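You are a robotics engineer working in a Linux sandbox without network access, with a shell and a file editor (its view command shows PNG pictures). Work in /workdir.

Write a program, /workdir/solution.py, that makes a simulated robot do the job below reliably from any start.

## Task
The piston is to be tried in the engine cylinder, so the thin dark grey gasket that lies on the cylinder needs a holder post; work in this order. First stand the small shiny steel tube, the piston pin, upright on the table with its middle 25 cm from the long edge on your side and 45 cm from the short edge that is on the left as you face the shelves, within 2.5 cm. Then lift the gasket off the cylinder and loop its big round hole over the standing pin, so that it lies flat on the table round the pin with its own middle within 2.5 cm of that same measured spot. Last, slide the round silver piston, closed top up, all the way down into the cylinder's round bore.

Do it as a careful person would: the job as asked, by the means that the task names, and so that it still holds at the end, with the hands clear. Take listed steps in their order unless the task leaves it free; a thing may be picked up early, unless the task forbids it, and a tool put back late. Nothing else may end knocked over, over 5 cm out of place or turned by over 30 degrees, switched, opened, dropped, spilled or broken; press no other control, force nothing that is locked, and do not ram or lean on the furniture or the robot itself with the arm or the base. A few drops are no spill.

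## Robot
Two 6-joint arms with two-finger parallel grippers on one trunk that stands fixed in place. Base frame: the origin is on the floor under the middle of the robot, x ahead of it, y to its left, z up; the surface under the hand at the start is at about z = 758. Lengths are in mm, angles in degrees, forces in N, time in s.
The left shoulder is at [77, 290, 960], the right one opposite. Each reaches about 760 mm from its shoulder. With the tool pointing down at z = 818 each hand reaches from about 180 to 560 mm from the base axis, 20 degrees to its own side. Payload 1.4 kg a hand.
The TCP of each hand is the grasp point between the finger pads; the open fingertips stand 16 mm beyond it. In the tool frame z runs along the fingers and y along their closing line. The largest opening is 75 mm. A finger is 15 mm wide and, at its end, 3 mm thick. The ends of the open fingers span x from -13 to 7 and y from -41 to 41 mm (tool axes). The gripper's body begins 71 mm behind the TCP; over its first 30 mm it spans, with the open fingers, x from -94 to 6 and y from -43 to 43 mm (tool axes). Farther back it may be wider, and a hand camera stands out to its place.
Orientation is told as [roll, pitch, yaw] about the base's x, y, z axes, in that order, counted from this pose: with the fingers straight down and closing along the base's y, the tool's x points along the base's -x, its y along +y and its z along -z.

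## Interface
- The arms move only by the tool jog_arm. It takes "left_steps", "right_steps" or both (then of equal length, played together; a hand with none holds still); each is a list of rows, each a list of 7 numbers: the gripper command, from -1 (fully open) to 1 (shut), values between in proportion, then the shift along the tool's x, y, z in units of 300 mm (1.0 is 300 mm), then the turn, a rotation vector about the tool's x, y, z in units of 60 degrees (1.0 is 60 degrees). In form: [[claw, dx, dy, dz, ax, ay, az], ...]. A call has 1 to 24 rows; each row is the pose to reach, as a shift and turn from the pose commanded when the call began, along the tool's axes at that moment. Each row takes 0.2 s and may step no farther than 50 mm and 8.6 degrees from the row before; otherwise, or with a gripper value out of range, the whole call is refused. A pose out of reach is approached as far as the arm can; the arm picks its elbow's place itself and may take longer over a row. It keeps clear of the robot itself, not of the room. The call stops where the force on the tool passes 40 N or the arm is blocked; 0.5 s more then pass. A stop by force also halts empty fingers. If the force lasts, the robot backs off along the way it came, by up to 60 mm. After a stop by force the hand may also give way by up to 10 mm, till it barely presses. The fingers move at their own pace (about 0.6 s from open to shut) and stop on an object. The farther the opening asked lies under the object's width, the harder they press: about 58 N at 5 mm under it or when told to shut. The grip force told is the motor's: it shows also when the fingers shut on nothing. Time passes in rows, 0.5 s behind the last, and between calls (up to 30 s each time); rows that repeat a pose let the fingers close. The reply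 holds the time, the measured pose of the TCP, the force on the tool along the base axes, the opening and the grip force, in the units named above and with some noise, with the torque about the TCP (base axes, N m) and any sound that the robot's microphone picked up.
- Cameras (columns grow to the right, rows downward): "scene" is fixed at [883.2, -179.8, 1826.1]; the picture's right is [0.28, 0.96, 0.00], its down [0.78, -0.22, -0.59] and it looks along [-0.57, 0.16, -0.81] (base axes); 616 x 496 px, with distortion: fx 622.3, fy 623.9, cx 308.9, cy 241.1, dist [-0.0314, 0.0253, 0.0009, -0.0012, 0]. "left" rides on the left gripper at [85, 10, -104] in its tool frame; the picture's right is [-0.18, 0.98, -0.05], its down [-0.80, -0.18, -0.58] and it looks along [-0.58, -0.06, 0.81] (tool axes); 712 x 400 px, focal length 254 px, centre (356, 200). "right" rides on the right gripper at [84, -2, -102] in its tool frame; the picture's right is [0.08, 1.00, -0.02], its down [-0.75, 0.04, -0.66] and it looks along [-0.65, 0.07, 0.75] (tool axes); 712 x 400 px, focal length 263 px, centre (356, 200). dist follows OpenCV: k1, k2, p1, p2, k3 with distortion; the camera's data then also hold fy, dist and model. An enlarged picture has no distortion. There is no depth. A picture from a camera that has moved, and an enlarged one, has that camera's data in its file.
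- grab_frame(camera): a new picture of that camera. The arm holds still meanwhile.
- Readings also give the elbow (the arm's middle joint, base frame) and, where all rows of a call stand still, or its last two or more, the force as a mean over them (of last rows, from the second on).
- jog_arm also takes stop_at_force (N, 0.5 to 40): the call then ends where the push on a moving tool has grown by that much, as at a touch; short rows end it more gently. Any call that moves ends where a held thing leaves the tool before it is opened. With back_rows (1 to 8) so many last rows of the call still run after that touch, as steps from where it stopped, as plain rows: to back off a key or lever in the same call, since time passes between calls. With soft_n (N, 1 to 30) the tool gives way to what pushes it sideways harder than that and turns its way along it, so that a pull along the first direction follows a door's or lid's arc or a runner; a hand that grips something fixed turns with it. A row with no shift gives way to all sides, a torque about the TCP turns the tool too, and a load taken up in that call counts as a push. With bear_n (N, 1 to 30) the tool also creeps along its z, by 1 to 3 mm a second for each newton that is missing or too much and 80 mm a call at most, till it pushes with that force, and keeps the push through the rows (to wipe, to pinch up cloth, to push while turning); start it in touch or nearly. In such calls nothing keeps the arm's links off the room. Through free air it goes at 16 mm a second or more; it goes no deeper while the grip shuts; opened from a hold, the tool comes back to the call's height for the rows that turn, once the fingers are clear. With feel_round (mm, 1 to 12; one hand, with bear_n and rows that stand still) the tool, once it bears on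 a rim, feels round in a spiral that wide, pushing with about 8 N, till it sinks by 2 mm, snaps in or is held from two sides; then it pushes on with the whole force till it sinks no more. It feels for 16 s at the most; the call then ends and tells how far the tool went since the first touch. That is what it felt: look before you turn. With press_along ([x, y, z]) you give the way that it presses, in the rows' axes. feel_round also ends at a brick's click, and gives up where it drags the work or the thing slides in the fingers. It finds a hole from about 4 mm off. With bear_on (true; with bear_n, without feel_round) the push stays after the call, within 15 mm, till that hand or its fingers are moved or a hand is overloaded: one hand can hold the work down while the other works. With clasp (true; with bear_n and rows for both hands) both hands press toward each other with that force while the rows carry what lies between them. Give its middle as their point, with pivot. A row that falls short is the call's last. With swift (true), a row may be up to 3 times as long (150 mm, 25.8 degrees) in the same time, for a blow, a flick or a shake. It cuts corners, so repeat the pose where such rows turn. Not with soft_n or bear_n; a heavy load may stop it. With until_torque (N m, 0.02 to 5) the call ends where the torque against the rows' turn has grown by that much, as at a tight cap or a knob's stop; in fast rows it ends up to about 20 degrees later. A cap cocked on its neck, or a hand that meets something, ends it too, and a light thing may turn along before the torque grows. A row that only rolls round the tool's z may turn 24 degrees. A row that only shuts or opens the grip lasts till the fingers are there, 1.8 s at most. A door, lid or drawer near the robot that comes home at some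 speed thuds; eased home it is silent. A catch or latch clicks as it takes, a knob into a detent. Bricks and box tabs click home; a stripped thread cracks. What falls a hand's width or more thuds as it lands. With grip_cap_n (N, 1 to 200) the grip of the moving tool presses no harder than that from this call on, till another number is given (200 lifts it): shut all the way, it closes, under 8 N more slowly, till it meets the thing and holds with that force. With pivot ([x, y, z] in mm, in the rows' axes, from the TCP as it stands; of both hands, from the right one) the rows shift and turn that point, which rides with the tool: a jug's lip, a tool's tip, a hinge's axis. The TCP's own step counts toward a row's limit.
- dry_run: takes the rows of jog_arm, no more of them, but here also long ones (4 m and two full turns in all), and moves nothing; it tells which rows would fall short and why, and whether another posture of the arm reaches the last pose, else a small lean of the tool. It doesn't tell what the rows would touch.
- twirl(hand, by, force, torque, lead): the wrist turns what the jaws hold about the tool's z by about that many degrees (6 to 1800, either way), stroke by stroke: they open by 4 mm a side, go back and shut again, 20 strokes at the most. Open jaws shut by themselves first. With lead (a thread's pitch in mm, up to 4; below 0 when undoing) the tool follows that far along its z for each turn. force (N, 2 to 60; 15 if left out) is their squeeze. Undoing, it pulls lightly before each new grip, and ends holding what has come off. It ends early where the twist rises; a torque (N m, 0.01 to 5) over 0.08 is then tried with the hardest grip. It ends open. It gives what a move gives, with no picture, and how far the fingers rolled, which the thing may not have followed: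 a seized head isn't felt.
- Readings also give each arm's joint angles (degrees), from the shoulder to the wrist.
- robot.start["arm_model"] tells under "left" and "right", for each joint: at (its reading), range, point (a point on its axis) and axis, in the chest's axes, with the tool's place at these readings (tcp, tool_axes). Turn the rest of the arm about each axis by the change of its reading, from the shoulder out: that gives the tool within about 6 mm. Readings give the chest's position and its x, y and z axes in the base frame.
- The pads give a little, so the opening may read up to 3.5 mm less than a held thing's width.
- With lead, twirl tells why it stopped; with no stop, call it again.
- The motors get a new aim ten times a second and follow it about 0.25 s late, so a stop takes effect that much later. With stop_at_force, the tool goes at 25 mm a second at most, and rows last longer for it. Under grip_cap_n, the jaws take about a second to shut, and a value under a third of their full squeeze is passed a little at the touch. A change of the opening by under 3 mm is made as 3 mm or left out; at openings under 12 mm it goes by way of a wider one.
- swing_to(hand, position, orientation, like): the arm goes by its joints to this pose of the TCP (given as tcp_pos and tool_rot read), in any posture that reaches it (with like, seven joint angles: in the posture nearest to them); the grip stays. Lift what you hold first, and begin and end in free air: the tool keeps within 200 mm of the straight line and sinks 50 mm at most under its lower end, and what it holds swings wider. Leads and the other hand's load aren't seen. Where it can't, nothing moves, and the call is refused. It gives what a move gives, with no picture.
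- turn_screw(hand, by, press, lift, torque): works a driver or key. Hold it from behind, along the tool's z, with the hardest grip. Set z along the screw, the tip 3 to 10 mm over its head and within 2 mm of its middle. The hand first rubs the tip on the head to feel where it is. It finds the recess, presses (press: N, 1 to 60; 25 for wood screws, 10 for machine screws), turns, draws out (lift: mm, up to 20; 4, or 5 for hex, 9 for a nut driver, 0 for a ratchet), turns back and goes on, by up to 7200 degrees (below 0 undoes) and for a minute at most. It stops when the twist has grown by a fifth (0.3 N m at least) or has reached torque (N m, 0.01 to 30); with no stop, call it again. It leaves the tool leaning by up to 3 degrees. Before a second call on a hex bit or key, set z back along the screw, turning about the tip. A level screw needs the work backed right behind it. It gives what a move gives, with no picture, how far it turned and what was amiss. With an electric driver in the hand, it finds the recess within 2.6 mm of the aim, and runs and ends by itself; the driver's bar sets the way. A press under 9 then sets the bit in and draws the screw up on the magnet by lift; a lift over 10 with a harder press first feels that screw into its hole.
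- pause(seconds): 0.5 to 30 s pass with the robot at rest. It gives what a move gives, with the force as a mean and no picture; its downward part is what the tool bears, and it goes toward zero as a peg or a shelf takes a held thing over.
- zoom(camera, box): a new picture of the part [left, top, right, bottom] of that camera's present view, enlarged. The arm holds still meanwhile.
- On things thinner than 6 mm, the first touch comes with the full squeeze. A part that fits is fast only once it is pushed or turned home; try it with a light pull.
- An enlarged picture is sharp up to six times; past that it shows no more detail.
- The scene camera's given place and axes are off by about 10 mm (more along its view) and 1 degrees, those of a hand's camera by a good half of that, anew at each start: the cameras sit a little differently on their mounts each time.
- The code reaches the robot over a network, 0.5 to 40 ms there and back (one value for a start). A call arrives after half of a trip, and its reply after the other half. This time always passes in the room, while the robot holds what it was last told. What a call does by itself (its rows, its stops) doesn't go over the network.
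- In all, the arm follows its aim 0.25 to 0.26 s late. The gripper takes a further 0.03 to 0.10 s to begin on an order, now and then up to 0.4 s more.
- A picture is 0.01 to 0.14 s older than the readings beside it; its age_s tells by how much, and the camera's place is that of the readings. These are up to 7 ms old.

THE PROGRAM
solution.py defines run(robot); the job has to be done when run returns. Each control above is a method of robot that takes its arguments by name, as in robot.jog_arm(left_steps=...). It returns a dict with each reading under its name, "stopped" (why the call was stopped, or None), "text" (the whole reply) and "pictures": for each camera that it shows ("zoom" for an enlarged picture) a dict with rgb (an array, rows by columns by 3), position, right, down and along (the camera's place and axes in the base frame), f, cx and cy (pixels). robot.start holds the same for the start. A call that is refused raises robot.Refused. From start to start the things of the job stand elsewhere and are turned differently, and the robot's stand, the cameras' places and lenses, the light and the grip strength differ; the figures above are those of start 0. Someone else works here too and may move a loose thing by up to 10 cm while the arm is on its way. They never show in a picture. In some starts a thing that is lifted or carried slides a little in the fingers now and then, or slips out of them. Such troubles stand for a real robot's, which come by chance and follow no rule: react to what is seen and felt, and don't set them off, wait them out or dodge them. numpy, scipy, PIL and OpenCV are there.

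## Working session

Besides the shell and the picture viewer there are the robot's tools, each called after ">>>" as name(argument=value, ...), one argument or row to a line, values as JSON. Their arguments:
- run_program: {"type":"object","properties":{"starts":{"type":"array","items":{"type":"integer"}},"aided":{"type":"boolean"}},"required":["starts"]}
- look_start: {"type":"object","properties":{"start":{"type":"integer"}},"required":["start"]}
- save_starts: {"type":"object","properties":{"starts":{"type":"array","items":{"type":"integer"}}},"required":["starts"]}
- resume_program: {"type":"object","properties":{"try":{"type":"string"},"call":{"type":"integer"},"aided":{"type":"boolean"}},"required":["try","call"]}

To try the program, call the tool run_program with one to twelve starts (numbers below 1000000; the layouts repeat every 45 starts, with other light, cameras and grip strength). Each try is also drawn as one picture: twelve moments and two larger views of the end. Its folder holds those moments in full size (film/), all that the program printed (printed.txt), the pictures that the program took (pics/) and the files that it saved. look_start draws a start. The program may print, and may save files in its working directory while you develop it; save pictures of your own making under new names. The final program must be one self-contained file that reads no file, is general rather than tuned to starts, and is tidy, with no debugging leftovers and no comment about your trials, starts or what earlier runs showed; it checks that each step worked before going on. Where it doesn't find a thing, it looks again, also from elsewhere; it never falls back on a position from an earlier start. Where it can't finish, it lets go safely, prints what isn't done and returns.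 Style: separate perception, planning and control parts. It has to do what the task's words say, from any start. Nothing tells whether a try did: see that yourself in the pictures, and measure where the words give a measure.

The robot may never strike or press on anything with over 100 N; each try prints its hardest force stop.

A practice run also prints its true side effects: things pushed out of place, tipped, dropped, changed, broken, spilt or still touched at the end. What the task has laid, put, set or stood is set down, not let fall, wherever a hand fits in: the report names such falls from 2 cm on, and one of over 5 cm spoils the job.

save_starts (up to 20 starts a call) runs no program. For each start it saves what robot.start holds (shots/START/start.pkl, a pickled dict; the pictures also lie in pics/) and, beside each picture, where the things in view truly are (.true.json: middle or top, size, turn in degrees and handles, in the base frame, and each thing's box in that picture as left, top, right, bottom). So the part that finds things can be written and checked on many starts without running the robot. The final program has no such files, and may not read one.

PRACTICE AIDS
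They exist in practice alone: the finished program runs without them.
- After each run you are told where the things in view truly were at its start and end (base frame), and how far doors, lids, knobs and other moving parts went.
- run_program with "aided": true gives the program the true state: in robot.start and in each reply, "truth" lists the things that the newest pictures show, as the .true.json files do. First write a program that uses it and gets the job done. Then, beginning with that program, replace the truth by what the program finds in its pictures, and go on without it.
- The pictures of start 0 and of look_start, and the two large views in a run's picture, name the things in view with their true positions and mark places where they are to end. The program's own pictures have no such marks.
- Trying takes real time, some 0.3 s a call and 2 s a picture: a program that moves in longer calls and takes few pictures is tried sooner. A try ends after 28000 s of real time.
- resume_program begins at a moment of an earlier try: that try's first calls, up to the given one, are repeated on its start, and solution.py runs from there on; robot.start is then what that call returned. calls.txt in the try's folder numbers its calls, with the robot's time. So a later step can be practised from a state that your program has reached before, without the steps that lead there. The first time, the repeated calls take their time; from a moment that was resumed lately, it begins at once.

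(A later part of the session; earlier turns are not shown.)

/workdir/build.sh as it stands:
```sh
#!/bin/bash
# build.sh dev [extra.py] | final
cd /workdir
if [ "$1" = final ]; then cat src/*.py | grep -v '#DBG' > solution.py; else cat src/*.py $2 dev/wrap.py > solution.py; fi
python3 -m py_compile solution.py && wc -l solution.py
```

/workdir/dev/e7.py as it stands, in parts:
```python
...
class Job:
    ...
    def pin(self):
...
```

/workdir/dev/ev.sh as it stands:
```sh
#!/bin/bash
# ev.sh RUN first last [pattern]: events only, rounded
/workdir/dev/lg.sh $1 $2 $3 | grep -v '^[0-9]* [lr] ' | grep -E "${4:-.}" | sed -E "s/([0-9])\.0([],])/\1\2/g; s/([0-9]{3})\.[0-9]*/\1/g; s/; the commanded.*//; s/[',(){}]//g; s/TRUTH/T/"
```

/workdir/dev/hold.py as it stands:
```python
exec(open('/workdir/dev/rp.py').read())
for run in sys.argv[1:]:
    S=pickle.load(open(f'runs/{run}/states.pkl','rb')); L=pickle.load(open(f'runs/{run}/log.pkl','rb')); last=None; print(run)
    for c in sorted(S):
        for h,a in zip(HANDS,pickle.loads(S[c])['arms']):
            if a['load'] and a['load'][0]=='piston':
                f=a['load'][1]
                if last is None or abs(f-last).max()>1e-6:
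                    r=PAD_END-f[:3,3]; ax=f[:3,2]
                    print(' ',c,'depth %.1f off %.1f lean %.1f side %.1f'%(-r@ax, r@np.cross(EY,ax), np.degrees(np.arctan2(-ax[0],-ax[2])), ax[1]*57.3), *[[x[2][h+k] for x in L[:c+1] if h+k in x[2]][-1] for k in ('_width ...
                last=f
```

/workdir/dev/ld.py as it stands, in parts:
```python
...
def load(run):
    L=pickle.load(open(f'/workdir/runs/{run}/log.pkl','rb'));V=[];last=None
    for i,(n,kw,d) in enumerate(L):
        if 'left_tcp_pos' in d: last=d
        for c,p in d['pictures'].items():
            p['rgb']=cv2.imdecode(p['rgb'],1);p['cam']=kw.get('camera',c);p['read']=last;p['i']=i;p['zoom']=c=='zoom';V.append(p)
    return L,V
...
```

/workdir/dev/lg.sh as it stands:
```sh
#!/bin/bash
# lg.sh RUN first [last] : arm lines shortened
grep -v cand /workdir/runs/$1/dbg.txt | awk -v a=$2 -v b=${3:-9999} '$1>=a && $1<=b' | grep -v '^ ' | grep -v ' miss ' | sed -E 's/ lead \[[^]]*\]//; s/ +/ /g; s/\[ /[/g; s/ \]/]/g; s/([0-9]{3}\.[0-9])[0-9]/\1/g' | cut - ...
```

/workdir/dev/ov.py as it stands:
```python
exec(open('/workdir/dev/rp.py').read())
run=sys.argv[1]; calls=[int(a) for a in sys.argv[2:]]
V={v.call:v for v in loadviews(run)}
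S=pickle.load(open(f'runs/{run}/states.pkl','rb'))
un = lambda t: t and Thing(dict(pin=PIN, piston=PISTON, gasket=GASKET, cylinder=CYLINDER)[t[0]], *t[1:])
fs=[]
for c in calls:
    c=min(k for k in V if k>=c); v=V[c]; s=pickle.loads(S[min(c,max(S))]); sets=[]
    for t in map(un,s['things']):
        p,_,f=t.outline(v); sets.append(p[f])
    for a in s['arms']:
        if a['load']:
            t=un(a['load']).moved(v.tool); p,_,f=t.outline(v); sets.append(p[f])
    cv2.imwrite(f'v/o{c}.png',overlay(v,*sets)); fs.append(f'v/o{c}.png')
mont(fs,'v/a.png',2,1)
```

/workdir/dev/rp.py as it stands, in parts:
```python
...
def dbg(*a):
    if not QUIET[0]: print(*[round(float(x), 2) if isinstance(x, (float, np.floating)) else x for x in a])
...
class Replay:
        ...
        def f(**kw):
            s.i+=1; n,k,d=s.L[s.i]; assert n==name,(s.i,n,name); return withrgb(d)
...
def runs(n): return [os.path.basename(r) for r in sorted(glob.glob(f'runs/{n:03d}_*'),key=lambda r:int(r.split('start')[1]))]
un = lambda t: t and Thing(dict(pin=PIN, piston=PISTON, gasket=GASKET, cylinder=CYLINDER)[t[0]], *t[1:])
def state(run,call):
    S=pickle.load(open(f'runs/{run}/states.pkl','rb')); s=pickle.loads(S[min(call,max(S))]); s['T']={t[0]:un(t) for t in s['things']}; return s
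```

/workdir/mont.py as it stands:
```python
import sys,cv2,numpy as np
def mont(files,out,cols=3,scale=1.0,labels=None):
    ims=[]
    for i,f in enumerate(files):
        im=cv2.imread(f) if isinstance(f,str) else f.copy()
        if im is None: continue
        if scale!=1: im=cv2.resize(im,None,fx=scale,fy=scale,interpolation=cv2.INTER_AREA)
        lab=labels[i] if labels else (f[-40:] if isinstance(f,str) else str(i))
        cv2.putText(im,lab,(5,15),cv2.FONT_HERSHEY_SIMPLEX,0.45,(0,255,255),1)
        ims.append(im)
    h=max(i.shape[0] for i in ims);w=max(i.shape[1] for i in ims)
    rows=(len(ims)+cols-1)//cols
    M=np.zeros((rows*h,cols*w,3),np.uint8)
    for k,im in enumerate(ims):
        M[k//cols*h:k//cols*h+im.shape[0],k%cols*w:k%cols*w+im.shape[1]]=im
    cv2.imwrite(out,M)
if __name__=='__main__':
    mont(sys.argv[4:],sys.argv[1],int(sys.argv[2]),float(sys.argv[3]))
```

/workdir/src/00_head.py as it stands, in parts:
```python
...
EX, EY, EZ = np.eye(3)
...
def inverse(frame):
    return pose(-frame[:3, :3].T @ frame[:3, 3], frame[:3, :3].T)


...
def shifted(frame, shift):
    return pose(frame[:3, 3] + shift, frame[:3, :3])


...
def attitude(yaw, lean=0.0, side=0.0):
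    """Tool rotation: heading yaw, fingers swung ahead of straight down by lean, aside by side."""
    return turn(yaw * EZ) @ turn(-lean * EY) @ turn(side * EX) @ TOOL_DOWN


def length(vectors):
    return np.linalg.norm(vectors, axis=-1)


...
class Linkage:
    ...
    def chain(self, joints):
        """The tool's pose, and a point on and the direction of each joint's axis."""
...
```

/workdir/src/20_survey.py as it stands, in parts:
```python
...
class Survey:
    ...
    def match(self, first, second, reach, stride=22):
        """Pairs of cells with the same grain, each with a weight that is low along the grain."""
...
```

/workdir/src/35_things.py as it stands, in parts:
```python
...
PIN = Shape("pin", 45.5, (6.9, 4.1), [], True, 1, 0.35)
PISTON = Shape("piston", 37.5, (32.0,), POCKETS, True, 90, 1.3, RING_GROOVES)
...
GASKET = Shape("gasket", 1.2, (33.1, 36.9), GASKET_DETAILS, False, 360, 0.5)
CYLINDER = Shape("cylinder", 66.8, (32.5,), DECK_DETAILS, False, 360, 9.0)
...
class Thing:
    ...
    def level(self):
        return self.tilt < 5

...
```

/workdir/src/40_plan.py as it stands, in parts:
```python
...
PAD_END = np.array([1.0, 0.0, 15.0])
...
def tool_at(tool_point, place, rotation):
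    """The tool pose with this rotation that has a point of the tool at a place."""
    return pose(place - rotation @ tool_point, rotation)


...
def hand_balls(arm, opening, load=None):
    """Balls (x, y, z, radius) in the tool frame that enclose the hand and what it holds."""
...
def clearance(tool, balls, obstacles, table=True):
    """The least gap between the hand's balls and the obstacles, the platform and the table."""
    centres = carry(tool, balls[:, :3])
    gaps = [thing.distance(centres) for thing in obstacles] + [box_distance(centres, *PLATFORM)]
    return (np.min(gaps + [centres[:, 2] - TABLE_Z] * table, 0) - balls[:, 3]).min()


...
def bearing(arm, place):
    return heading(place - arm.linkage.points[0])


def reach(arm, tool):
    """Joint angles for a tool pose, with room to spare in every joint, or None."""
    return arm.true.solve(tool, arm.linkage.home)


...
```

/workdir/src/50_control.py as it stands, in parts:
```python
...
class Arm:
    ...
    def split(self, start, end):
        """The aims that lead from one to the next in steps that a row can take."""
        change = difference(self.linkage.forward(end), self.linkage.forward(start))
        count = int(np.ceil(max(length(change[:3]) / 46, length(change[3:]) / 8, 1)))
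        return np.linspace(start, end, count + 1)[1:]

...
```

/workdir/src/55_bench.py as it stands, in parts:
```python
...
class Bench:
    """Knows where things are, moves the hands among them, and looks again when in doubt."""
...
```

View /workdir/v/a.png

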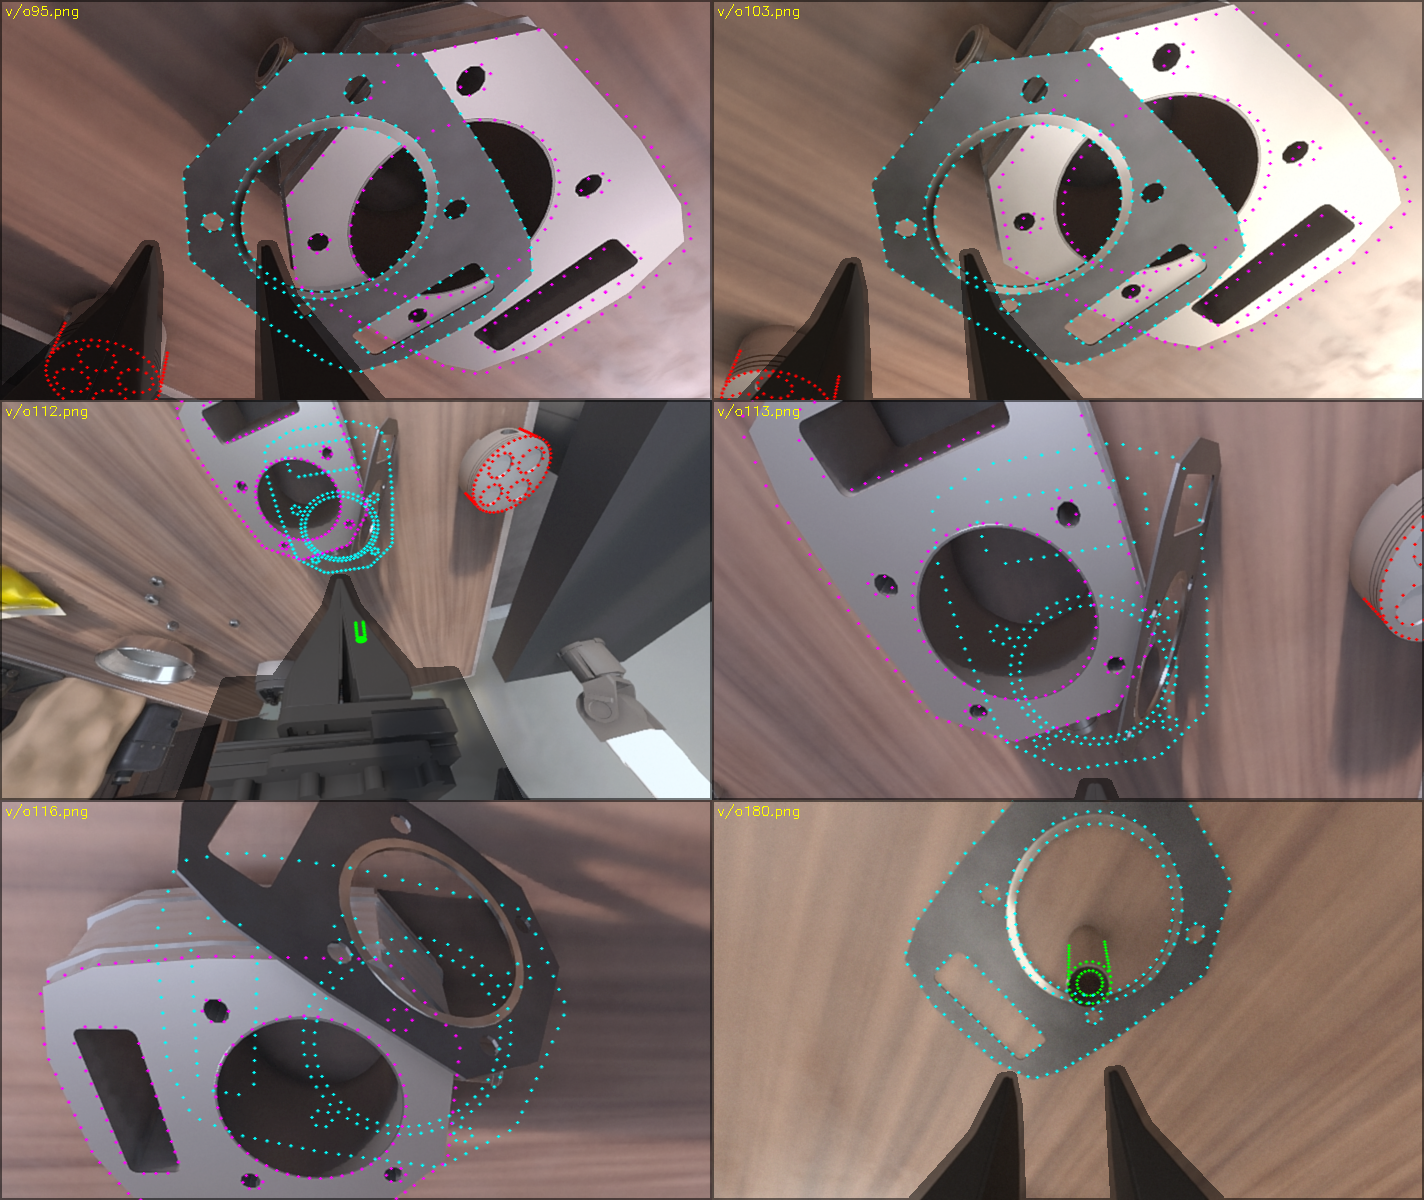

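```bash
cd /workdir && dev/ev.sh 034_start4 130 600 'SETB|ENTRY|PLAN|linder:' | cut -c1-110; dev/ev.sh 034_start5 140 330 'SETB|ENTRY|PLAN|TRUTH|MEASURE piston|BORE|GLANCE' | cut -c1-130
```

```text
139 PLAN piston right room 1.0 lean 20.0 swing 0.0 0.0
158 ENTRY dip [-3.79 0.37 -3.3] 6.92 -168
159 ENTRY lean [2.89 -0.27 -3.13] 4.35 -168
161 ENTRY roll [4.09 0.13 -1.92] 2.73 -168
163 ENTRY roll [6.22 1.89 -2.44] 2.1 -168
163 SETBACK the right arm cannot reach along its way
213 PLAN piston right room 1.0 lean 20.0 swing 0.0 0.0
228 ENTRY dip [-3.77 -1.13 -3.17] 6.99 -162
229 ENTRY lean [2.27 0.09 -3.79] 4.8 -162
231 ENTRY roll [-0.45 -4.08 -6.75] 6.63 -162
232 ENTRY wobble [3.08 -1.3 -7.95] -0.35 -162
234 ENTRY wobble [0.05 0.99 -4.42] 9.36 -162
234 SETBACK the right arm cannot reach along its way
283 PLAN piston right room 1.0 lean 20.0 swing 0.0 0.0
301 ENTRY dip [-2.33 1.39 -3.75] 6.68 -167
302 ENTRY lean [1.54 -1.51 -3.22] 4.81 -167
304 ENTRY roll [5.9 1.14 -1.95] 2.67 -167
306 ENTRY roll [7.09 0.28 -1.84] 2.52 -167
306 SETBACK the right arm cannot reach along its way
397 PLAN piston right room 1.0 lean 20.0 swing 0.0 -0.0
418 ENTRY dip [-4.38 0.24 -4.28] 6.79 -167
419 ENTRY lean [1.78 -0.07 -3.66] 4.65 -167
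421 ENTRY roll [2.46 1.25 -6.29] 5.27 -167
423 ENTRY wobble [-1.29 2.88 -2.33] 5.7 -167
423 SETBACK the right arm cannot reach along its way
473 PLAN piston right room 1.0 lean 20.0 swing 0.0 0.0
490 ENTRY dip [-3.9 0.95 -2.97] 6.83 -167
491 ENTRY lean [4.14 -0.07 -3.32] 4.47 -167
493 ENTRY roll [5.41 1.52 -2.69] 1.9 -167
495 ENTRY roll [6.4 0.68 -4.43] -0.77 -167
496 ENTRY wobble [7.46 1.95 -18.84] -1.85 -167
142 PLAN piston right room 1.0 lean 35.0 swing 0.0 0.0
145 GLANCE piston [441 -147 798] [0.69 -0.28 -0.4] 63.11 0.88
152 SETBACK the right arm stopped stopped in row 4 right hand: the held thing left the tool
158 T piston: [436 -131 781] 51 0
176 MEASURE piston [459 -137 801] [-2.56 3.16 2.04] 61.36 1.05 0.14 0.09 tilted 1.48 0.18
182 MEASURE piston [443 -134 798] [0.13 1.52 -1.41] 49.88 1.05 0.57 0.55 tilted 5.82 0.45
222 MEASURE piston [443 -135 797] [-0.34 0.86 -1.98] 49.74 1.05 0.56 0.55 tilted 7.41 0.45
222 SETBACK the piston is not to be found
246 MEASURE piston [459 -136 799] [-2.86 4.19 0.41] 61.86 1.05 0.15 0.11 tilted 1.56 0.13
252 MEASURE piston [444 -137 798] [0.96 -1.1 -0.71] 49.55 1.05 0.68 0.61 tilted 2.94 0.69
264 PLAN piston right room 1.0 lean 35.0 swing 0.0 0.0
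267 GLANCE piston [450 -126 798] [6.41 10.74 -0.7] 52.4 0.1
267 SETBACK the piston is not where it was
273 T piston: [481 -210 781] 48 0
291 MEASURE piston [452 -145 800] [7.9 -7.94 0.48] 49.98 1.05 0.01 0.03 tilted 0.13 0.01
297 MEASURE piston [487 -216 798] [1.38 -1.43 -0.6] 46.87 1.05 0.93 0.92 tilted 0.94 0.93
303 PLAN piston right room 1.0 lean 35.0 swing 0.0 0.0
306 GLANCE piston [487 -216 799] [0.28 -0.25 0.27] 46.69 0.85
317 GLANCE cylinder [614 -87.57 828] [0.36 -0.07 -0.88] -89.33 0.89
320 ENTRY dip [-4.56 1.03 -0.83] 7.44 -123
321 ENTRY lean [4.28 3.17 -4.21] 4.48 -123
323 ENTRY roll [4.05 1.11 -5.41] -1.62 -123
324 ENTRY wobble [3.55 -1.2 -16.] -0.5 -123
```

```bash
cd /workdir && for s in 2 3 7 8 9 10 17; do echo $s; dev/ev.sh 034_start$s 100 600 'ENTRY|BORE' | cut -c1-110 | sed 's/ENTRY //; s/ -\?[0-9.]*$//' | tr '\n' ';'; echo; done
```

```text
2
195 dip [-5.61 0.42 -4.48] 6.95;196 lean [0.24 -1.77 -2.2] 5.41;198 roll [2.64 -1.62 -4.23] -0.93;199 wobble [0.77 -0.49 -5.6] 0.09;201 wobble [0.2 -0.28 -6.48] -0.23;202 wobble [1.05 -1.22 -8.44] 0.33;203 wobble [-0.15 0.63 -12.27] 0.32;227 BORE [-2.11 -2.04 58.46] 1.93;267 BORE [-2.35 -1.09 2.85] 2.1;
3
160 dip [-3.12 -0.44 -2.36] 6.92;161 lean [1.02 0. -2.22] 4.91;163 roll [3.57 0.52 -4.04] -1.86;164 wobble [3.77 0.09 -13.82] -0.75;191 BORE [-0.77 0.33 0.97] 1.25;
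7
162 dip [-5.09 1.17 -2.64] 6.83;163 lean [3.51 0.38 -1.46] 4.73;165 roll [2.46 2.82 -4.84] -1.1;166 wobble [2.02 3.86 -15.3] -0.26;192 BORE [-1.06 -0.83 1.72] 0.78;
8
237 dip [-3.44 0.53 -2.34] 6.98;238 lean [1.57 -0.09 -2.04] 4.87;240 roll [4.58 -1.11 -6.23] -1.93;241 wobble [5.3 -0.17 -19.6] -1.08;267 BORE [-0.49 -0.12 0.74] 0.73;
9
157 dip [-4.48 0.76 -2.86] 7.04;158 lean [1.99 1.73 -1.73] 4.65;160 roll [3.11 0.96 -3.26] -1.58;161 wobble [2.32 -1.45 -16.21] -0.54;233 BORE [-0.97 -1.25 2.98] 0.97;
10
156 dip [-5.2 0.39 -2.94] 7.09;157 lean [4.72 -0.12 -2.65] 4.67;159 roll [4.19 1.01 -4.33] -1.51;160 wobble [2.9 1.26 -5.42] -0.41;162 wobble [2.69 1.46 -5.68] -0.35;164 wobble [2.13 0.57 -5.36] 0.2;166 wobble [2.17 0.38 -5.45] 0.08;175 dip [-4.4 1.56 -3.17] 6.97;176 lean [4.59 -0.06 -3.] 4.52;178 roll [4.15 0.57 -4.09] -1.53;179 wobble [2.48 1.29 -11.78] -0.34;211 BORE [-1.15 -0.31 0.93] 1.05;
17
162 dip [-3.08 -1.89 -2.94] 6.88;163 lean [1.31 -0.76 -2.89] 4.58;165 roll [3.21 -0.76 -3.55] 1.1;166 wobble [4.6 -0.44 -15.57] -0.84;193 BORE [-0.48 -0.22 0.81] 0.08;
```

```bash
cd /workdir && python3 dev/hold.py 034_start4 034_start9 034_start17 034_start3 034_start10 | cut -c1-80; dev/lg.sh 034_start4 141 168 | cut -c1-150
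```

```text
034_start4
  150 depth 19.5 off -0.5 lean 20.1 side 0.1 69.2 55.1
  152 depth 18.3 off -0.3 lean 20.1 side 0.0 69.2 55.2
  155 depth 18.0 off -0.5 lean 20.0 side -0.0 69.2 55.3
  161 depth 17.9 off -1.4 lean 15.0 side 0.3 69.2 55.0
  163 depth 17.5 off -2.6 lean 10.0 side 0.6 69.2 54.8
  165 depth 17.9 off -2.6 lean 10.0 side 0.6 69.2 55.1
  220 depth 19.5 off -1.0 lean 19.8 side -0.0 69.2 55.3
  222 depth 18.3 off -1.4 lean 19.7 side 0.1 69.2 54.7
  225 depth 18.2 off -1.6 lean 19.8 side 0.1 69.2 55.2
  231 depth 14.5 off -6.0 lean 10.6 side -2.4 69.2 54.7
  234 depth 17.3 off -5.8 lean 0.4 side 0.9 69.2 54.0
  236 depth 17.2 off -5.6 lean 0.4 side 0.9 69.2 54.6
  292 depth 18.7 off -1.5 lean 19.9 side 0.1 69.2 55.2
  294 depth 17.0 off -1.7 lean 19.9 side 0.1 69.2 54.5
  297 depth 17.2 off -1.3 lean 19.9 side 0.1 69.2 54.6
  304 depth 16.8 off -3.0 lean 14.2 side 0.4 69.2 55.1
  306 depth 16.4 off -4.2 lean 8.7 side 0.5 69.2 54.4
  308 depth 16.9 off -4.0 lean 8.6 side 0.6 69.2 55.1
  409 depth 20.0 off -0.9 lean 20.0 side 0.0 69.2 55.1
  411 depth 18.5 off -0.8 lean 20.1 side -0.0 69.2 54.8
  414 depth 18.5 off -0.6 lean 20.1 side -0.1 69.2 54.9
  421 depth 15.2 off -4.4 lean 12.2 side 0.6 69.2 54.9
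  423 depth 18.0 off -3.5 lean 6.2 side 0.6 69.2 54.9
  425 depth 17.7 off -3.6 lean 6.2 side 0.6 69.2 54.9
  482 depth 19.6 off -0.3 lean 20.0 side 0.1 69.2 55.1
  484 depth 18.3 off -0.5 lean 20.1 side 0.1 69.2 54.9
  487 depth 18.2 off -0.9 lean 20.1 side 0.0 69.2 54.7
  493 depth 17.9 off -2.0 lean 15.8 side 0.3 69.2 54.5
  495 depth 18.2 off -2.2 lean 14.1 side 0.3 69.2 54.5
034_start9
  148 depth 21.2 off -1.0 lean -0.1 side -0.1 68.9 56.9
  150 depth 22.0 off -0.9 lean -0.1 side -0.2 68.9 56.9
  154 depth 21.7 off -0.8 lean -0.1 side -0.2 68.9 57.1
  160 depth 21.8 off -0.8 lean -0.2 side -0.1 68.9 56.7
034_start17
  152 depth 20.1 off -1.6 lean 29.8 side -0.3 68.6 52.1
  154 depth 19.5 off -1.9 lean 30.3 side -0.3 68.6 52.0
  158 depth 20.0 off -1.9 lean 29.7 side -0.3 68.6 51.7
  165 depth 19.9 off -2.5 lean 26.2 side -0.2 68.3 51.7
034_start3
  151 depth 20.7 off -0.9 lean -0.1 side -0.1 62.1 59.1
  153 depth 20.8 off -0.8 lean 0.5 side -0.2 62.1 59.2
  156 depth 21.2 off -1.0 lean 0.3 side 0.2 62.1 59.2
  163 depth 20.8 off -1.1 lean 0.2 side 0.1 62.1 59.0
034_start10
  146 depth 22.8 off -3.0 lean -0.5 side 0.1 63.1 51.7
  148 depth 23.6 off -3.5 lean -0.4 side 0.1 63.1 51.6
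  151 depth 23.5 off -3.8 lean -0.5 side -0.0 63.1 52.0
  159 depth 23.4 off -3.7 lean -0.3 side -0.1 63.1 51.7
  162 depth 23.3 off -3.3 lean -0.2 side -0.0 63.1 52.5
  164 depth 23.6 off -4.1 lean -0.1 side -0.0 63.1 52.0
  166 depth 23.5 off -4.0 lean -0.2 side -0.1 63.1 51.8
  171 depth 23.3 off -3.4 lean 0.0 side -0.1 63.1 51.9
  178 depth 23.4 off -3.4 lean 0.1 side -0.2 63.1 52.5
141 r 285.0 [408.4 -50.96 820.6] F [4.4 2.3 -1.1] w 75.0 0.0 
142 GLANCE piston [411.2 -46.76 800.7] [1.48 2.54 0.74] 32.73 0.89
143 r 287.3 [411.2 -48.41 810.1] F [-0.4 -1.1 1.7] w 75.0 0.0 
144 r 288.3 [412.5 -47.85 810.6] F [-2.1 -2.1 0.4] w 75.0 0.0 
145 r 289.2 [412.0 -47.12 810.8] F [0.3 0.5 -0.3] w 75.0 0.1 
146 r 290.2 [409.5 -47.7 810.3] F [-0.4 -0.5 -0.6] w 75.0 0.1 
147 r 291.1 [410.6 -47.77 810.5] F [0.5 0.6 -0.2] w 75.0 0.1 
148 r 292.1 [411.1 -46.84 810.7] F [2. 1.6 1.] w 75.0 0.1 
149 r 294.1 [411.8 -48.21 781.4] F [0.6 0. 1.4] w 75.0 0.1 
150 r 295.4 [411.7 -48.29 781.2] F [-2.2 -2.2 0.5] w 69.2 55.1 
151 r 297.4 [410.7 -47.84 776.4] F [0.3 0.5 -5.] w 69.2 55.2 
152 TRUTH {'piston': ([405.0, -41.0, 790.0], 124.0, 0)}
152 HOLD piston [-0.03 -0.24 -1.21] -0.25 0.83 tilted [-0.04 -0.25 -1.2] [0.05 -0.05] 0.83
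153 r 303.9 [573.1 -159.0 853.5] F [-7. -1.7 -2.4] w 69.2 54.6 
154 r 305.3 [570.2 -160.6 841.3] F [3. 1.3 -0.7] w 69.2 55.3 
155 TRUTH {'piston': ([570.0, -148.0, 857.0], 104.0, 0)}
155 HOLD piston [0.05 0.2 -0.27] -0.44 0.85 tilted [0.09 0.21 -0.29] [-0.02 -0.02] 0.84
155 tongue 2 0.65 0.01 1.0
156 GLANCE cylinder [573.6 -160.6 831.9] [1.35 0. 0.13] -98.05 0.85
157 r 308.5 [577.3 -160.1 838.3] F [7.1 2.2 -0.9] w 69.2 55.6 
158 r 311.1 [577.4 -160.2 828.6] F [-1.7 -1.3 0.4] w 69.2 55.2 
158 ENTRY dip [-3.79 0.37 -3.3] 6.92 -168.0
159 r 315.6 [570.8 -160.9 828.1] F [-2.1 -0.3 -0.2] w 69.2 55.2 
159 ENTRY lean [2.89 -0.27 -3.13] 4.35 -168.0
160 r 319.9 [566.8 -162.5 829.3] F [-4.1 -1.1 0.3] w 69.2 55.0 
161 TRUTH {'piston': ([569.0, -151.0, 846.0], 102.0, 3), 'linder': ([569.0, -154.0, 790.0], -96.0, 0)}
161 HOLD piston [2.09 1.12 -4.97] 4.32 0.62 tilted [-0.71 0.21 -0.01] [-4.92 -1.13] 0.82
161 ENTRY roll [4.09 0.13 -1.92] 2.73 -168.0
162 r 325.2 [564.7 -163.9 828.9] F [-8.5 -2.3 -1.] w 69.2 54.8 
163 TRUTH {'piston': ([567.0, -152.0, 845.0], 101.0, 2), 'linder': ([567.0, -156.0, 790.0], -97.0, 0)}
163 HOLD piston [1.51 0.08 -4.38] -0.83 0.61 tilted [-0.26 -0.42 -0.18] [-4.92 -0.81] 0.83
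163 ENTRY roll [6.22 1.89 -2.44] 2.1 -168.0
163 SETBACK the right arm cannot reach along its way
164 r 330.1 [409.7 -48.57 778.9] F [1. 1. 0.4] w 69.2 55.1 
165 TRUTH {'piston': ([405.0, -40.0, 796.0], 120.0, 0)}
165 HOLD piston [0.01 -0.01 0.38] -4.59 0.85 tilted [0.01 -0.01 0.37] [-0. -0.01] 0.85
166 r 332.8 [409.3 -48.4 768.0] F [-1.5 -1.5 -1.2] w 69.2 55.0 
167 r 333.9 [409.5 -49.57 764.7] F [1.6 0.3 -0.1] w 69.2 55.3 
168 r 335.1 [408.8 -49.59 762.6] F [-1.3 -0.1 0.6] w 69.2 55.1 
```

```bash
cd /workdir && python3 dev/ov.py 034_start4 153 161 231 234
```

```text
(no output)
```

View /workdir/v/a.png

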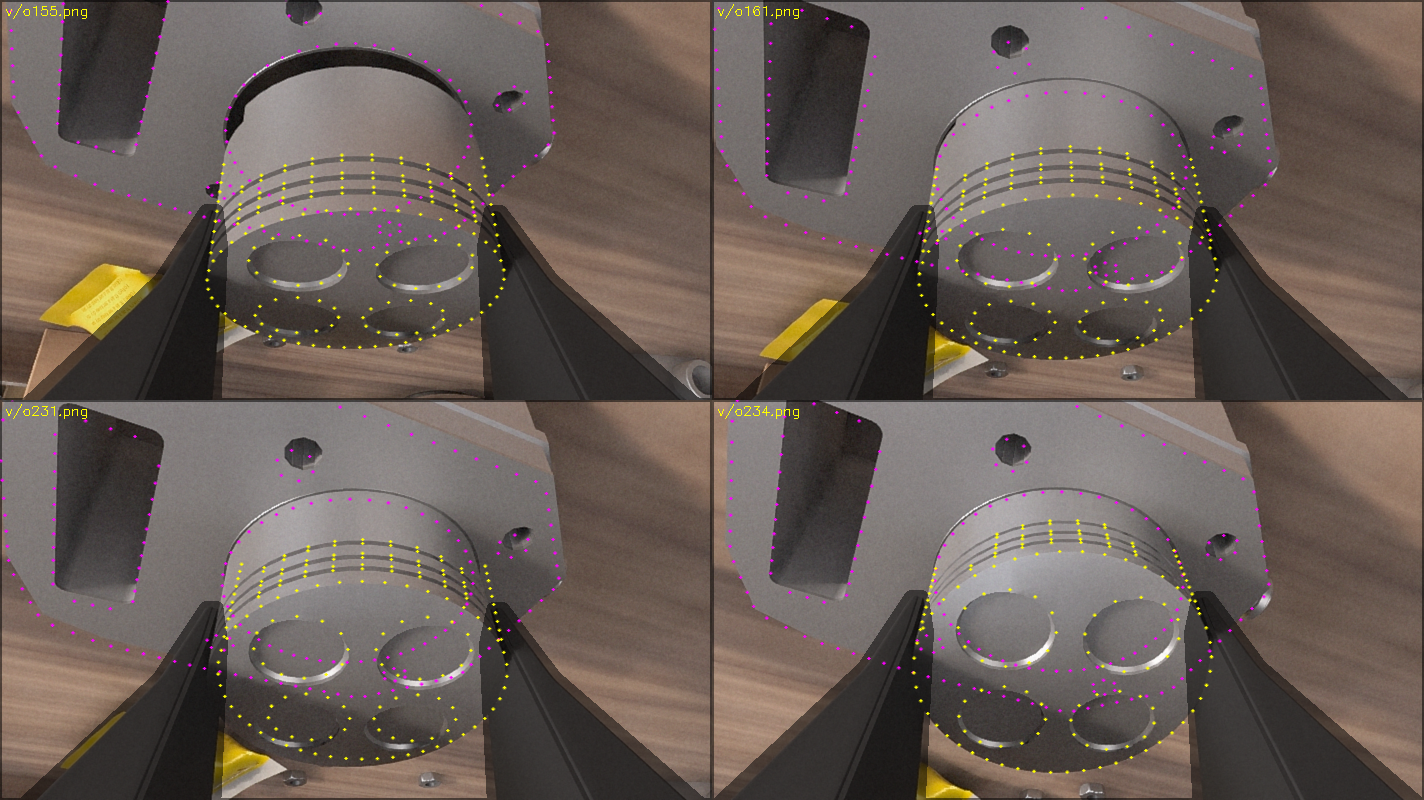

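```bash
cd /workdir && cat > dev/ent.py <<'EOF'
exec(open('/workdir/dev/rp.py').read())
import re
for run in [r for a in sys.argv[1:] for r in (runs(int(a)) if a.isdigit() else [a])]:
    S=pickle.load(open(f'runs/{run}/states.pkl','rb')); out=[]
    for l in open(f'runs/{run}/dbg.txt'):
        m=re.match(r'(\d+) ENTRY (\w+) \[(.*)\] (\S+) (\S+)',l)
        if not m: continue
        c=int(m[1]); p=np.array(m[3].split(),float); way=float(m[5])
        if m[2]=='dip':
            s=pickle.loads(S[c]); a=[a for a in s['arms'] if a['load']][0]; f=a['load'][1]
            out.append('\n%s@%d way-to-closing %2.0f lean %2.0f way %4.0f sc %.2f:'%(run,c,np.degrees(np.arccos(abs(f[1,0]))),np.degrees(np.arctan2(-f[0,2],-f[2,2])),way,a['load'][2]))
        elif m[2]!='lean': out.append(' %s%.1f/%.0f'%(m[2][0],-p[2],float(m[4])))
    print(''.join(out),end='')
print()
EOF
python3 dev/ent.py 34
```

```text
034_start2@195 way-to-closing 34 lean 20 way   87 sc 1.01: r4.2/-1 w5.6/0 w6.5/-0 w8.4/0 w12.3/0
034_start3@160 way-to-closing  2 lean  0 way -165 sc 0.99: r4.0/-2 w13.8/-1
034_start4@158 way-to-closing 87 lean 20 way -168 sc 1.10: r1.9/3 r2.4/2
034_start4@228 way-to-closing 87 lean 20 way -162 sc 1.10: r6.8/7 w8.0/-0 w4.4/9
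034_start4@301 way-to-closing 87 lean 20 way -168 sc 1.10: r1.9/3 r1.8/3
034_start4@418 way-to-closing 88 lean 20 way -167 sc 1.10: r6.3/5 w2.3/6
034_start4@490 way-to-closing 88 lean 20 way -167 sc 1.10: r2.7/2 r4.4/-1 w18.8/-2
034_start5@320 way-to-closing 40 lean 35 way -123 sc 1.05: r5.4/-2 w16.0/-0
034_start6@158 way-to-closing 89 lean 19 way -152 sc 1.00: r4.0/-2 w12.1/-1
034_start7@162 way-to-closing 13 lean 19 way  135 sc 0.99: r4.8/-1 w15.3/-0
034_start8@237 way-to-closing 88 lean 40 way -167 sc 1.02: r6.2/-2 w19.6/-1
034_start9@157 way-to-closing 53 lean -0 way -147 sc 1.09: r3.3/-2 w16.2/-1
034_start10@156 way-to-closing 89 lean -1 way  119 sc 1.02: r4.3/-2 w5.4/-0 w5.7/-0 w5.4/0 w5.5/0
034_start10@175 way-to-closing 89 lean  0 way  119 sc 1.02: r4.1/-2 w11.8/-0
034_start17@162 way-to-closing 81 lean 30 way -165 sc 1.09: r3.5/1 w15.6/-1
```

```bash
cd /workdir && cat >> dev/rp.py <<'EOF'
def bench_at(run,call):
    r=Replay(run); b=Bench(r); S=state(run,call); b.corner=S['corner']; b.things={t.shape:t for t in S['T'].values()}
    SH=dict(pin=PIN, piston=PISTON, gasket=GASKET, cylinder=CYLINDER)
    if 'sizes' in S: b.handled={SH[k] for k in S['handled']}; b.sizes={SH[k]:v for k,v in S['sizes'].items()}
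    for a,d in zip(b.arms,S['arms']):
        a.true.errors, a.true.tool_in_camera, a.load = d['errors'], d['tic'], un(d['load']); a.__dict__.update(d['d'])
    return b
EOF
cat > dev/t.py <<'EOF'
exec(open('/workdir/dev/rp.py').read())
for run in ('034_start29','034_start4'):
  b=bench_at(run,44); pin=b.things[PIN]; arm=b.arms[0]; print(pin.top,pin.scale,arm.true.errors.reshape(4,6)[:2], inverse(arm.true.tool_in_camera)[:3,3])
  print(arm.linkage.low,arm.linkage.high)
  for lean in (53,56,58,60,62,64,66,68,70):
    for sw in (0,):
        tool=tool_at(PAD_END,pin.top-8*EZ,attitude(bearing(arm,pin.top)+sw,lean))
        far=[d for d in range(-30,30) if reach(arm,shifted(tool,d*level(bearing(arm,pin.top)))) is not None]
        balls=hand_balls(arm,45); j=reach(arm,shifted(tool,far[-1]*level(bearing(arm,pin.top))))
        print(lean,sw,far[-1],j,clearance(tool,balls[balls[:,2]<-20],[]))
  L=arm.linkage
  for e in (0,5,10,14,18,22,30,40,50):
    j=L.home.copy(); j[2]=e; _,p,_=L.chain(j); print(e,round(length(p[3]-p[1]),1),end='; ')
  print()
print(b.cameras.robot.start['arm_model']['left']['range'])
EOF
python3 dev/t.py; dev/lg.sh 034_start4 40 58 | cut -c1-140
```

```text
[741.97  21.96 803.19] 0.9981573085383647 [[-1.89  2.92 10.19  0.21 -0.67 -1.45]
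 [ 0.    0.36 -0.86 -2.55 -1.01  2.46]] [ 90.19  10.6  -99.26]
[-145.  -85.   22.  -85.    5. -115.] [170. 115. 172.  85. 175. 115.]
53 0 -26 [20.97 84.37 22.   22.6  91.02 -2.11] 20.723970891095405
56 0 -16 [20.98 85.46 22.   18.41 91.05 -2.11] 13.142455806215594
58 0 -10 [20.98 86.19 22.   15.71 91.07 -2.11] 8.102131460587884
60 0 -4 [20.98 86.98 22.   12.83 91.09 -2.11] 3.0801889699279172
62 0 1 [20.98 87.71 22.   10.27 91.11 -2.1 ] -1.9172532024101656
64 0 6 [20.99 88.41 22.2   7.38 91.13 -2.1 ] -6.884106442936513
66 0 11 [20.99 89.37 22.    4.52 91.15 -2.1 ] -11.81431940606251
68 0 15 [21.   89.96 22.48  1.54 91.17 -2.1 ] -16.701885386733693
70 0 19 [21.   90.9  22.34 -1.27 91.19 -2.1 ] -21.540849638674445
0 512.5; 5 514.7; 10 515.9; 14 516.2; 18 515.9; 22 514.9; 30 511.0; 40 502.7; 50 490.6; 
[731.44  51.94 807.1 ] 0.9987534113380124 [[-1.53 -2.3   6.27  0.02 -0.64 -1.6 ]
 [ 0.   -0.04 -0.12 -2.95  0.51 -2.16]] [  84.47    8.38 -108.3 ]
[-145.  -85.   22.  -85.    5. -115.] [170. 115. 172.  85. 175. 115.]
53 0 -5 [18.42 83.64 22.   23.71 89.13  2.29] 34.64067046361845
56 0 5 [18.42 84.71 22.   19.59 89.14  2.31] 26.84769080491435
58 0 11 [18.42 85.42 22.   16.95 89.14  2.33] 21.651439847955885
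60 0 17 [18.43 86.19 22.   14.13 89.15  2.34] 16.46183008099115
62 0 22 [18.43 86.31 23.33 10.72 89.15  2.35] 11.285184244123343
64 0 28 [18.43 87.81 22.    8.41 89.16  2.37] 6.127809282903172
66 0 29 [18.43 84.91 29.57  1.86 89.16  2.38] 0.9959886642884612
68 0 29 [18.43 82.83 35.66 -4.15 89.16  2.39] -4.104025278793415
70 0 29 [18.43 81.63 40.01 -9.3  89.17  2.4 ] -9.166018964949785
0 512.5; 5 514.7; 10 515.9; 14 516.2; 18 515.9; 22 514.9; 30 511.0; 40 502.7; 50 490.6; 
[[-148.0, 173.0], [-88.0, 118.0], [0.0, 0.0], [2.0, 175.0], [-88.0, 88.0], [2.0, 178.0], [-118.0, 118.0]]
40 l 105.3 [691.6 82.5 878.9] F [-8.6 0.1 -1.1] w 75.0 0.1 
42 MEASURE pin [731.4 51.94 807.1] [-1.29 0.25 1.66] 0.03 1.0 0.98 0.87 tilted 1.37 0.98
42 UNDONE ['stand the pin on the spot']
42 PLAN pin left room 0.96 lean 62.0 swing 0.0 0.0
43 l 112.0 [691.7 82.5 878.4] F [-4.6 1.1 0.2] w 45.1 0.1 
44 l 114.2 [731.7 53.98 833.4] F [-8.2 3.7 0.9] w 45.1 0.0 
45 GLANCE pin [731.3 53.33 805.7] [-0.06 1.39 -1.38] 0.85 0.9
46 l 116.0 [732.1 52.7 821.6] F [-0.5 0.6 2.3] w 45.1 0.1 
47 l 117.3 [730.1 53.29 812.6] F [-2.3 0.4 1.5] w 45.1 0.1 
48 l 118.5 [732.5 51.99 818.] F [2.1 0. 0.3] w 45.1 0.0 
49 l 119.4 [732.2 52.48 817.4] F [1.5 0.2 0.4] w 45.1 0.0 
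50 l 121.2 [729.7 53.58 796.6] F [-4.4 0.6 1.3] w 45.1 0.0 
51 l 123.9 [729.9 53.26 796.2] F [-2.5 1.1 2.] w 12.3 26.4 
52 l 125.9 [729.6 53.32 771.6] F [5. -2.1 -2.4] w 12.3 26.7 
53 TRUTH {'st pin': ([726.0, 72.0, 788.0], 168.0, 1)}
53 HOLD pin [-3.51 1.75 -2.8] 0.09 0.86 tilted [-2.87 1.05 3.24] [3.16 -2.17] 1.0
54 l 130.2 [457.6 132.8 775.5] F [0.2 1. 0.7] w 12.3 26.6 
55 TRUTH {'st pin': ([457.0, 142.0, 790.0], 164.0, 3)}
55 HOLD pin [3.97 -1.45 -0.03] 0.12 1.0 tilted [5.42 -1.97 -0.03] [0.15 0.27] 1.0
56 l 131.8 [456.8 132.6 764.6] F [0.3 -0.5 3.2] w 12.3 26.4 
57 l 133.0 [459.2 132.2 765.2] F [-1.6 2.3 0.7] w 12.3 26.6 
58 l 134.1 [460.5 129.6 765.1] F [-1.4 0.9 2.7] w 12.3 26.9 
```

```bash
cd /workdir && python3 dev/resume.py 034_start29 44 'arm = bench.arms[0]
    for lean in (88, 72):
        goal = tool_at(PAD_END, np.array([640, 250, TABLE_Z + 140.]), attitude(-4, lean))
        bench.go(arm, goal)
        arm.move(shifted(goal, (-20 if lean > 80 else -45) * EZ))
        held = arm.lower(shifted(goal, -125 * EZ), 3.0)
        arm.press(0.0)
        cam = arm.pose @ inverse(arm.true.tool_in_camera)
        dbg("CAM", lean, held, cam[2, 3] - TABLE_Z, carry(arm.pose, PAD_END)[2] - TABLE_Z, angle_between(arm.pose[:3, 2], -EZ))
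        robot.zoom(camera="scene", box=[380, 150, 580, 311])
        arm.move(goal)'; ls runs/034_start4/film
```

```text
2209 solution.py
00_0s.png
01_45s.png
02_94s.png
03_133s.png
04_173s.png
05_246s.png
06_311s.png
07_434s.png
08_543s.png
09_754s.png
10_890s.png
11_995s.png
```

>>> resume_program(
  try="034_start29",
  call=44,
)

```text
start 29: the program ran to its end; ended at 157 s after 34 calls; force stops 0; side effects: none; picture: runs/035_start29/film.png
truly, at the start (base frame, mm): wrist pin middle [736.0, 45.0, 774.0], turned -173.0 degrees; folding table top top [646.0, -376.0, 752.0], turned -95.0 degrees; steel head gasket middle [602.0, -201.0, 820.0], turned -95.0 degrees; piston middle [429.0, -69.0, 771.0], turned -116.0 degrees; engine cylinder middle [603.0, -190.0, 786.0], turned -95.0 degrees
truly, at the end (base frame, mm): wrist pin middle [736.0, 45.0, 774.0], turned -173.0 degrees; folding table top top [646.0, -376.0, 752.0], turned -95.0 degrees; steel head gasket middle [602.0, -201.0, 820.0], turned -95.0 degrees; piston middle [429.0, -69.0, 771.0], turned -116.0 degrees; cylinder bore top [604.0, -187.0, 753.0], turned -107.0 degrees; cylinder stud middle [654.0, 419.0, 756.0], turned -92.0 degrees; cylinder stud middle [661.0, 436.0, 756.0], turned -94.0 degrees; cylinder stud middle [657.0, 458.0, 756.0], turned -96.0 degrees; cylinder stud middle [665.0, 476.0, 756.0], turned -98.0 degrees; cylinder head middle [919.0, 234.0, 790.0], turned -96.0 degrees; short socket middle [589.0, -479.0, 766.0], turned -71.0 degrees; steel rule middle [569.0, -576.0, 753.0], turned -162.0 degrees; can lid middle [675.0, -503.0, 935.0], turned -20.0 degrees; head nut middle [912.0, -34.0, 756.0], turned -60.0 degrees
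```

```bash
cd /workdir && dev/lg.sh 035_start29 0 40 | cut -c1-70 | sed 's/ w .*//' | tr '\n' ';'; python3 -c "
from mont import mont
import glob
mont(sorted(glob.glob('runs/035_start29/pics/*zoom*.png'))[-2:],'v/a.png',2,1)"
```

```text
1 l 113.1 [637.6 248.4 897.5] F [-0.7 -0.8 4.1];2 l 114.4 [637.9 248.9 878.9] F [-3.6 -0.9 3.2];3 l 115.7 [640.8 249.6 875.7] F [-2.1 -1.3 3.];4 l 117.1 [640.3 250.1 873.4] F [-1. -0.9 2.7];5 l 118.2 [639.9 250.4 870.5] F [-0.9 -1.8 3.4];6 l 119.5 [639.3 250.4 866.4] F [-3.2 0.7 3.2];7 l 120.8 [640.7 251.7 863.7] F [-2.6 0.3 2.3];8 l 122.2 [640.4 250.1 863.0] F [-1.2 0.5 3.2];9 l 123.3 [640.1 251.1 860.7] F [-3.1 -0.3 2.1];10 l 124.6 [639.7 249.5 858.7] F [-3.7 0.1 3.4];11 l 125.9 [641.4 249.7 860.3] F [-4.2 0.5 4.1];12 l 127.4 [641.3 249.6 860.8] F [0.2 -0.2 -0.1];12 CAM 88 True 14.47 100.8 88.62;14 l 129.2 [639.3 249.6 898.2] F [2.3 0.3 -2.8];15 l 131.1 [639.4 248.7 897.3] F [-0.8 1.2 -3.2];16 l 133.0 [639.4 249.0 854.9] F [0.5 -0.1 1.3];17 l 134.4 [639.4 249.4 852.2] F [0.2 -1.4 2.3];18 l 135.7 [639.8 250.3 848.8] F [-0.3 -0.3 2.5];19 l 137.0 [639.8 250.4 845.6] F [-0.5 0.6 1.4];20 l 138.3 [639.2 249.6 841.5] F [-1.9 -0.3 1.6];21 l 139.7 [639.4 251.0 837.1] F [-3.6 0.4 2.2];22 l 141.0 [639.9 251.0 834.4] F [-3.2 0.9 1.8];23 l 142.3 [641.1 250.9 831.4] F [-3.7 0.7 1.8];24 l 143.6 [640.9 250.1 830.3] F [0.5 -0.4 1.4];25 l 144.9 [639.7 250.3 828.4] F [0.2 0.1 2.4];26 l 146.1 [639.3 250.3 823.8] F [-3.9 -0.3 2.1];27 l 147.4 [640.9 249.9 822.7] F [-2.4 1.3 1.7];28 l 148.7 [641.1 249.6 820.0] F [0.6 0. 1.8];29 l 150.0 [639.7 249.5 817.0] F [1. -0.2 0.9];30 l 151.3 [639.6 250.8 815.9] F [-4.1 1.1 4.5];31 l 152.7 [640.3 250.0 815.8] F [-5.9 0.6 9.5];32 l 154.2 [640.1 250.0 816.2] F [-1.4 -0.6 2.1];32 CAM 72 True 6.53 56.2 72.07;34 l 156.9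 [638.1 249.0 897.1] F [-0.1 -0.6 -2.8];34 real 50.78 cpu 0.78;
```

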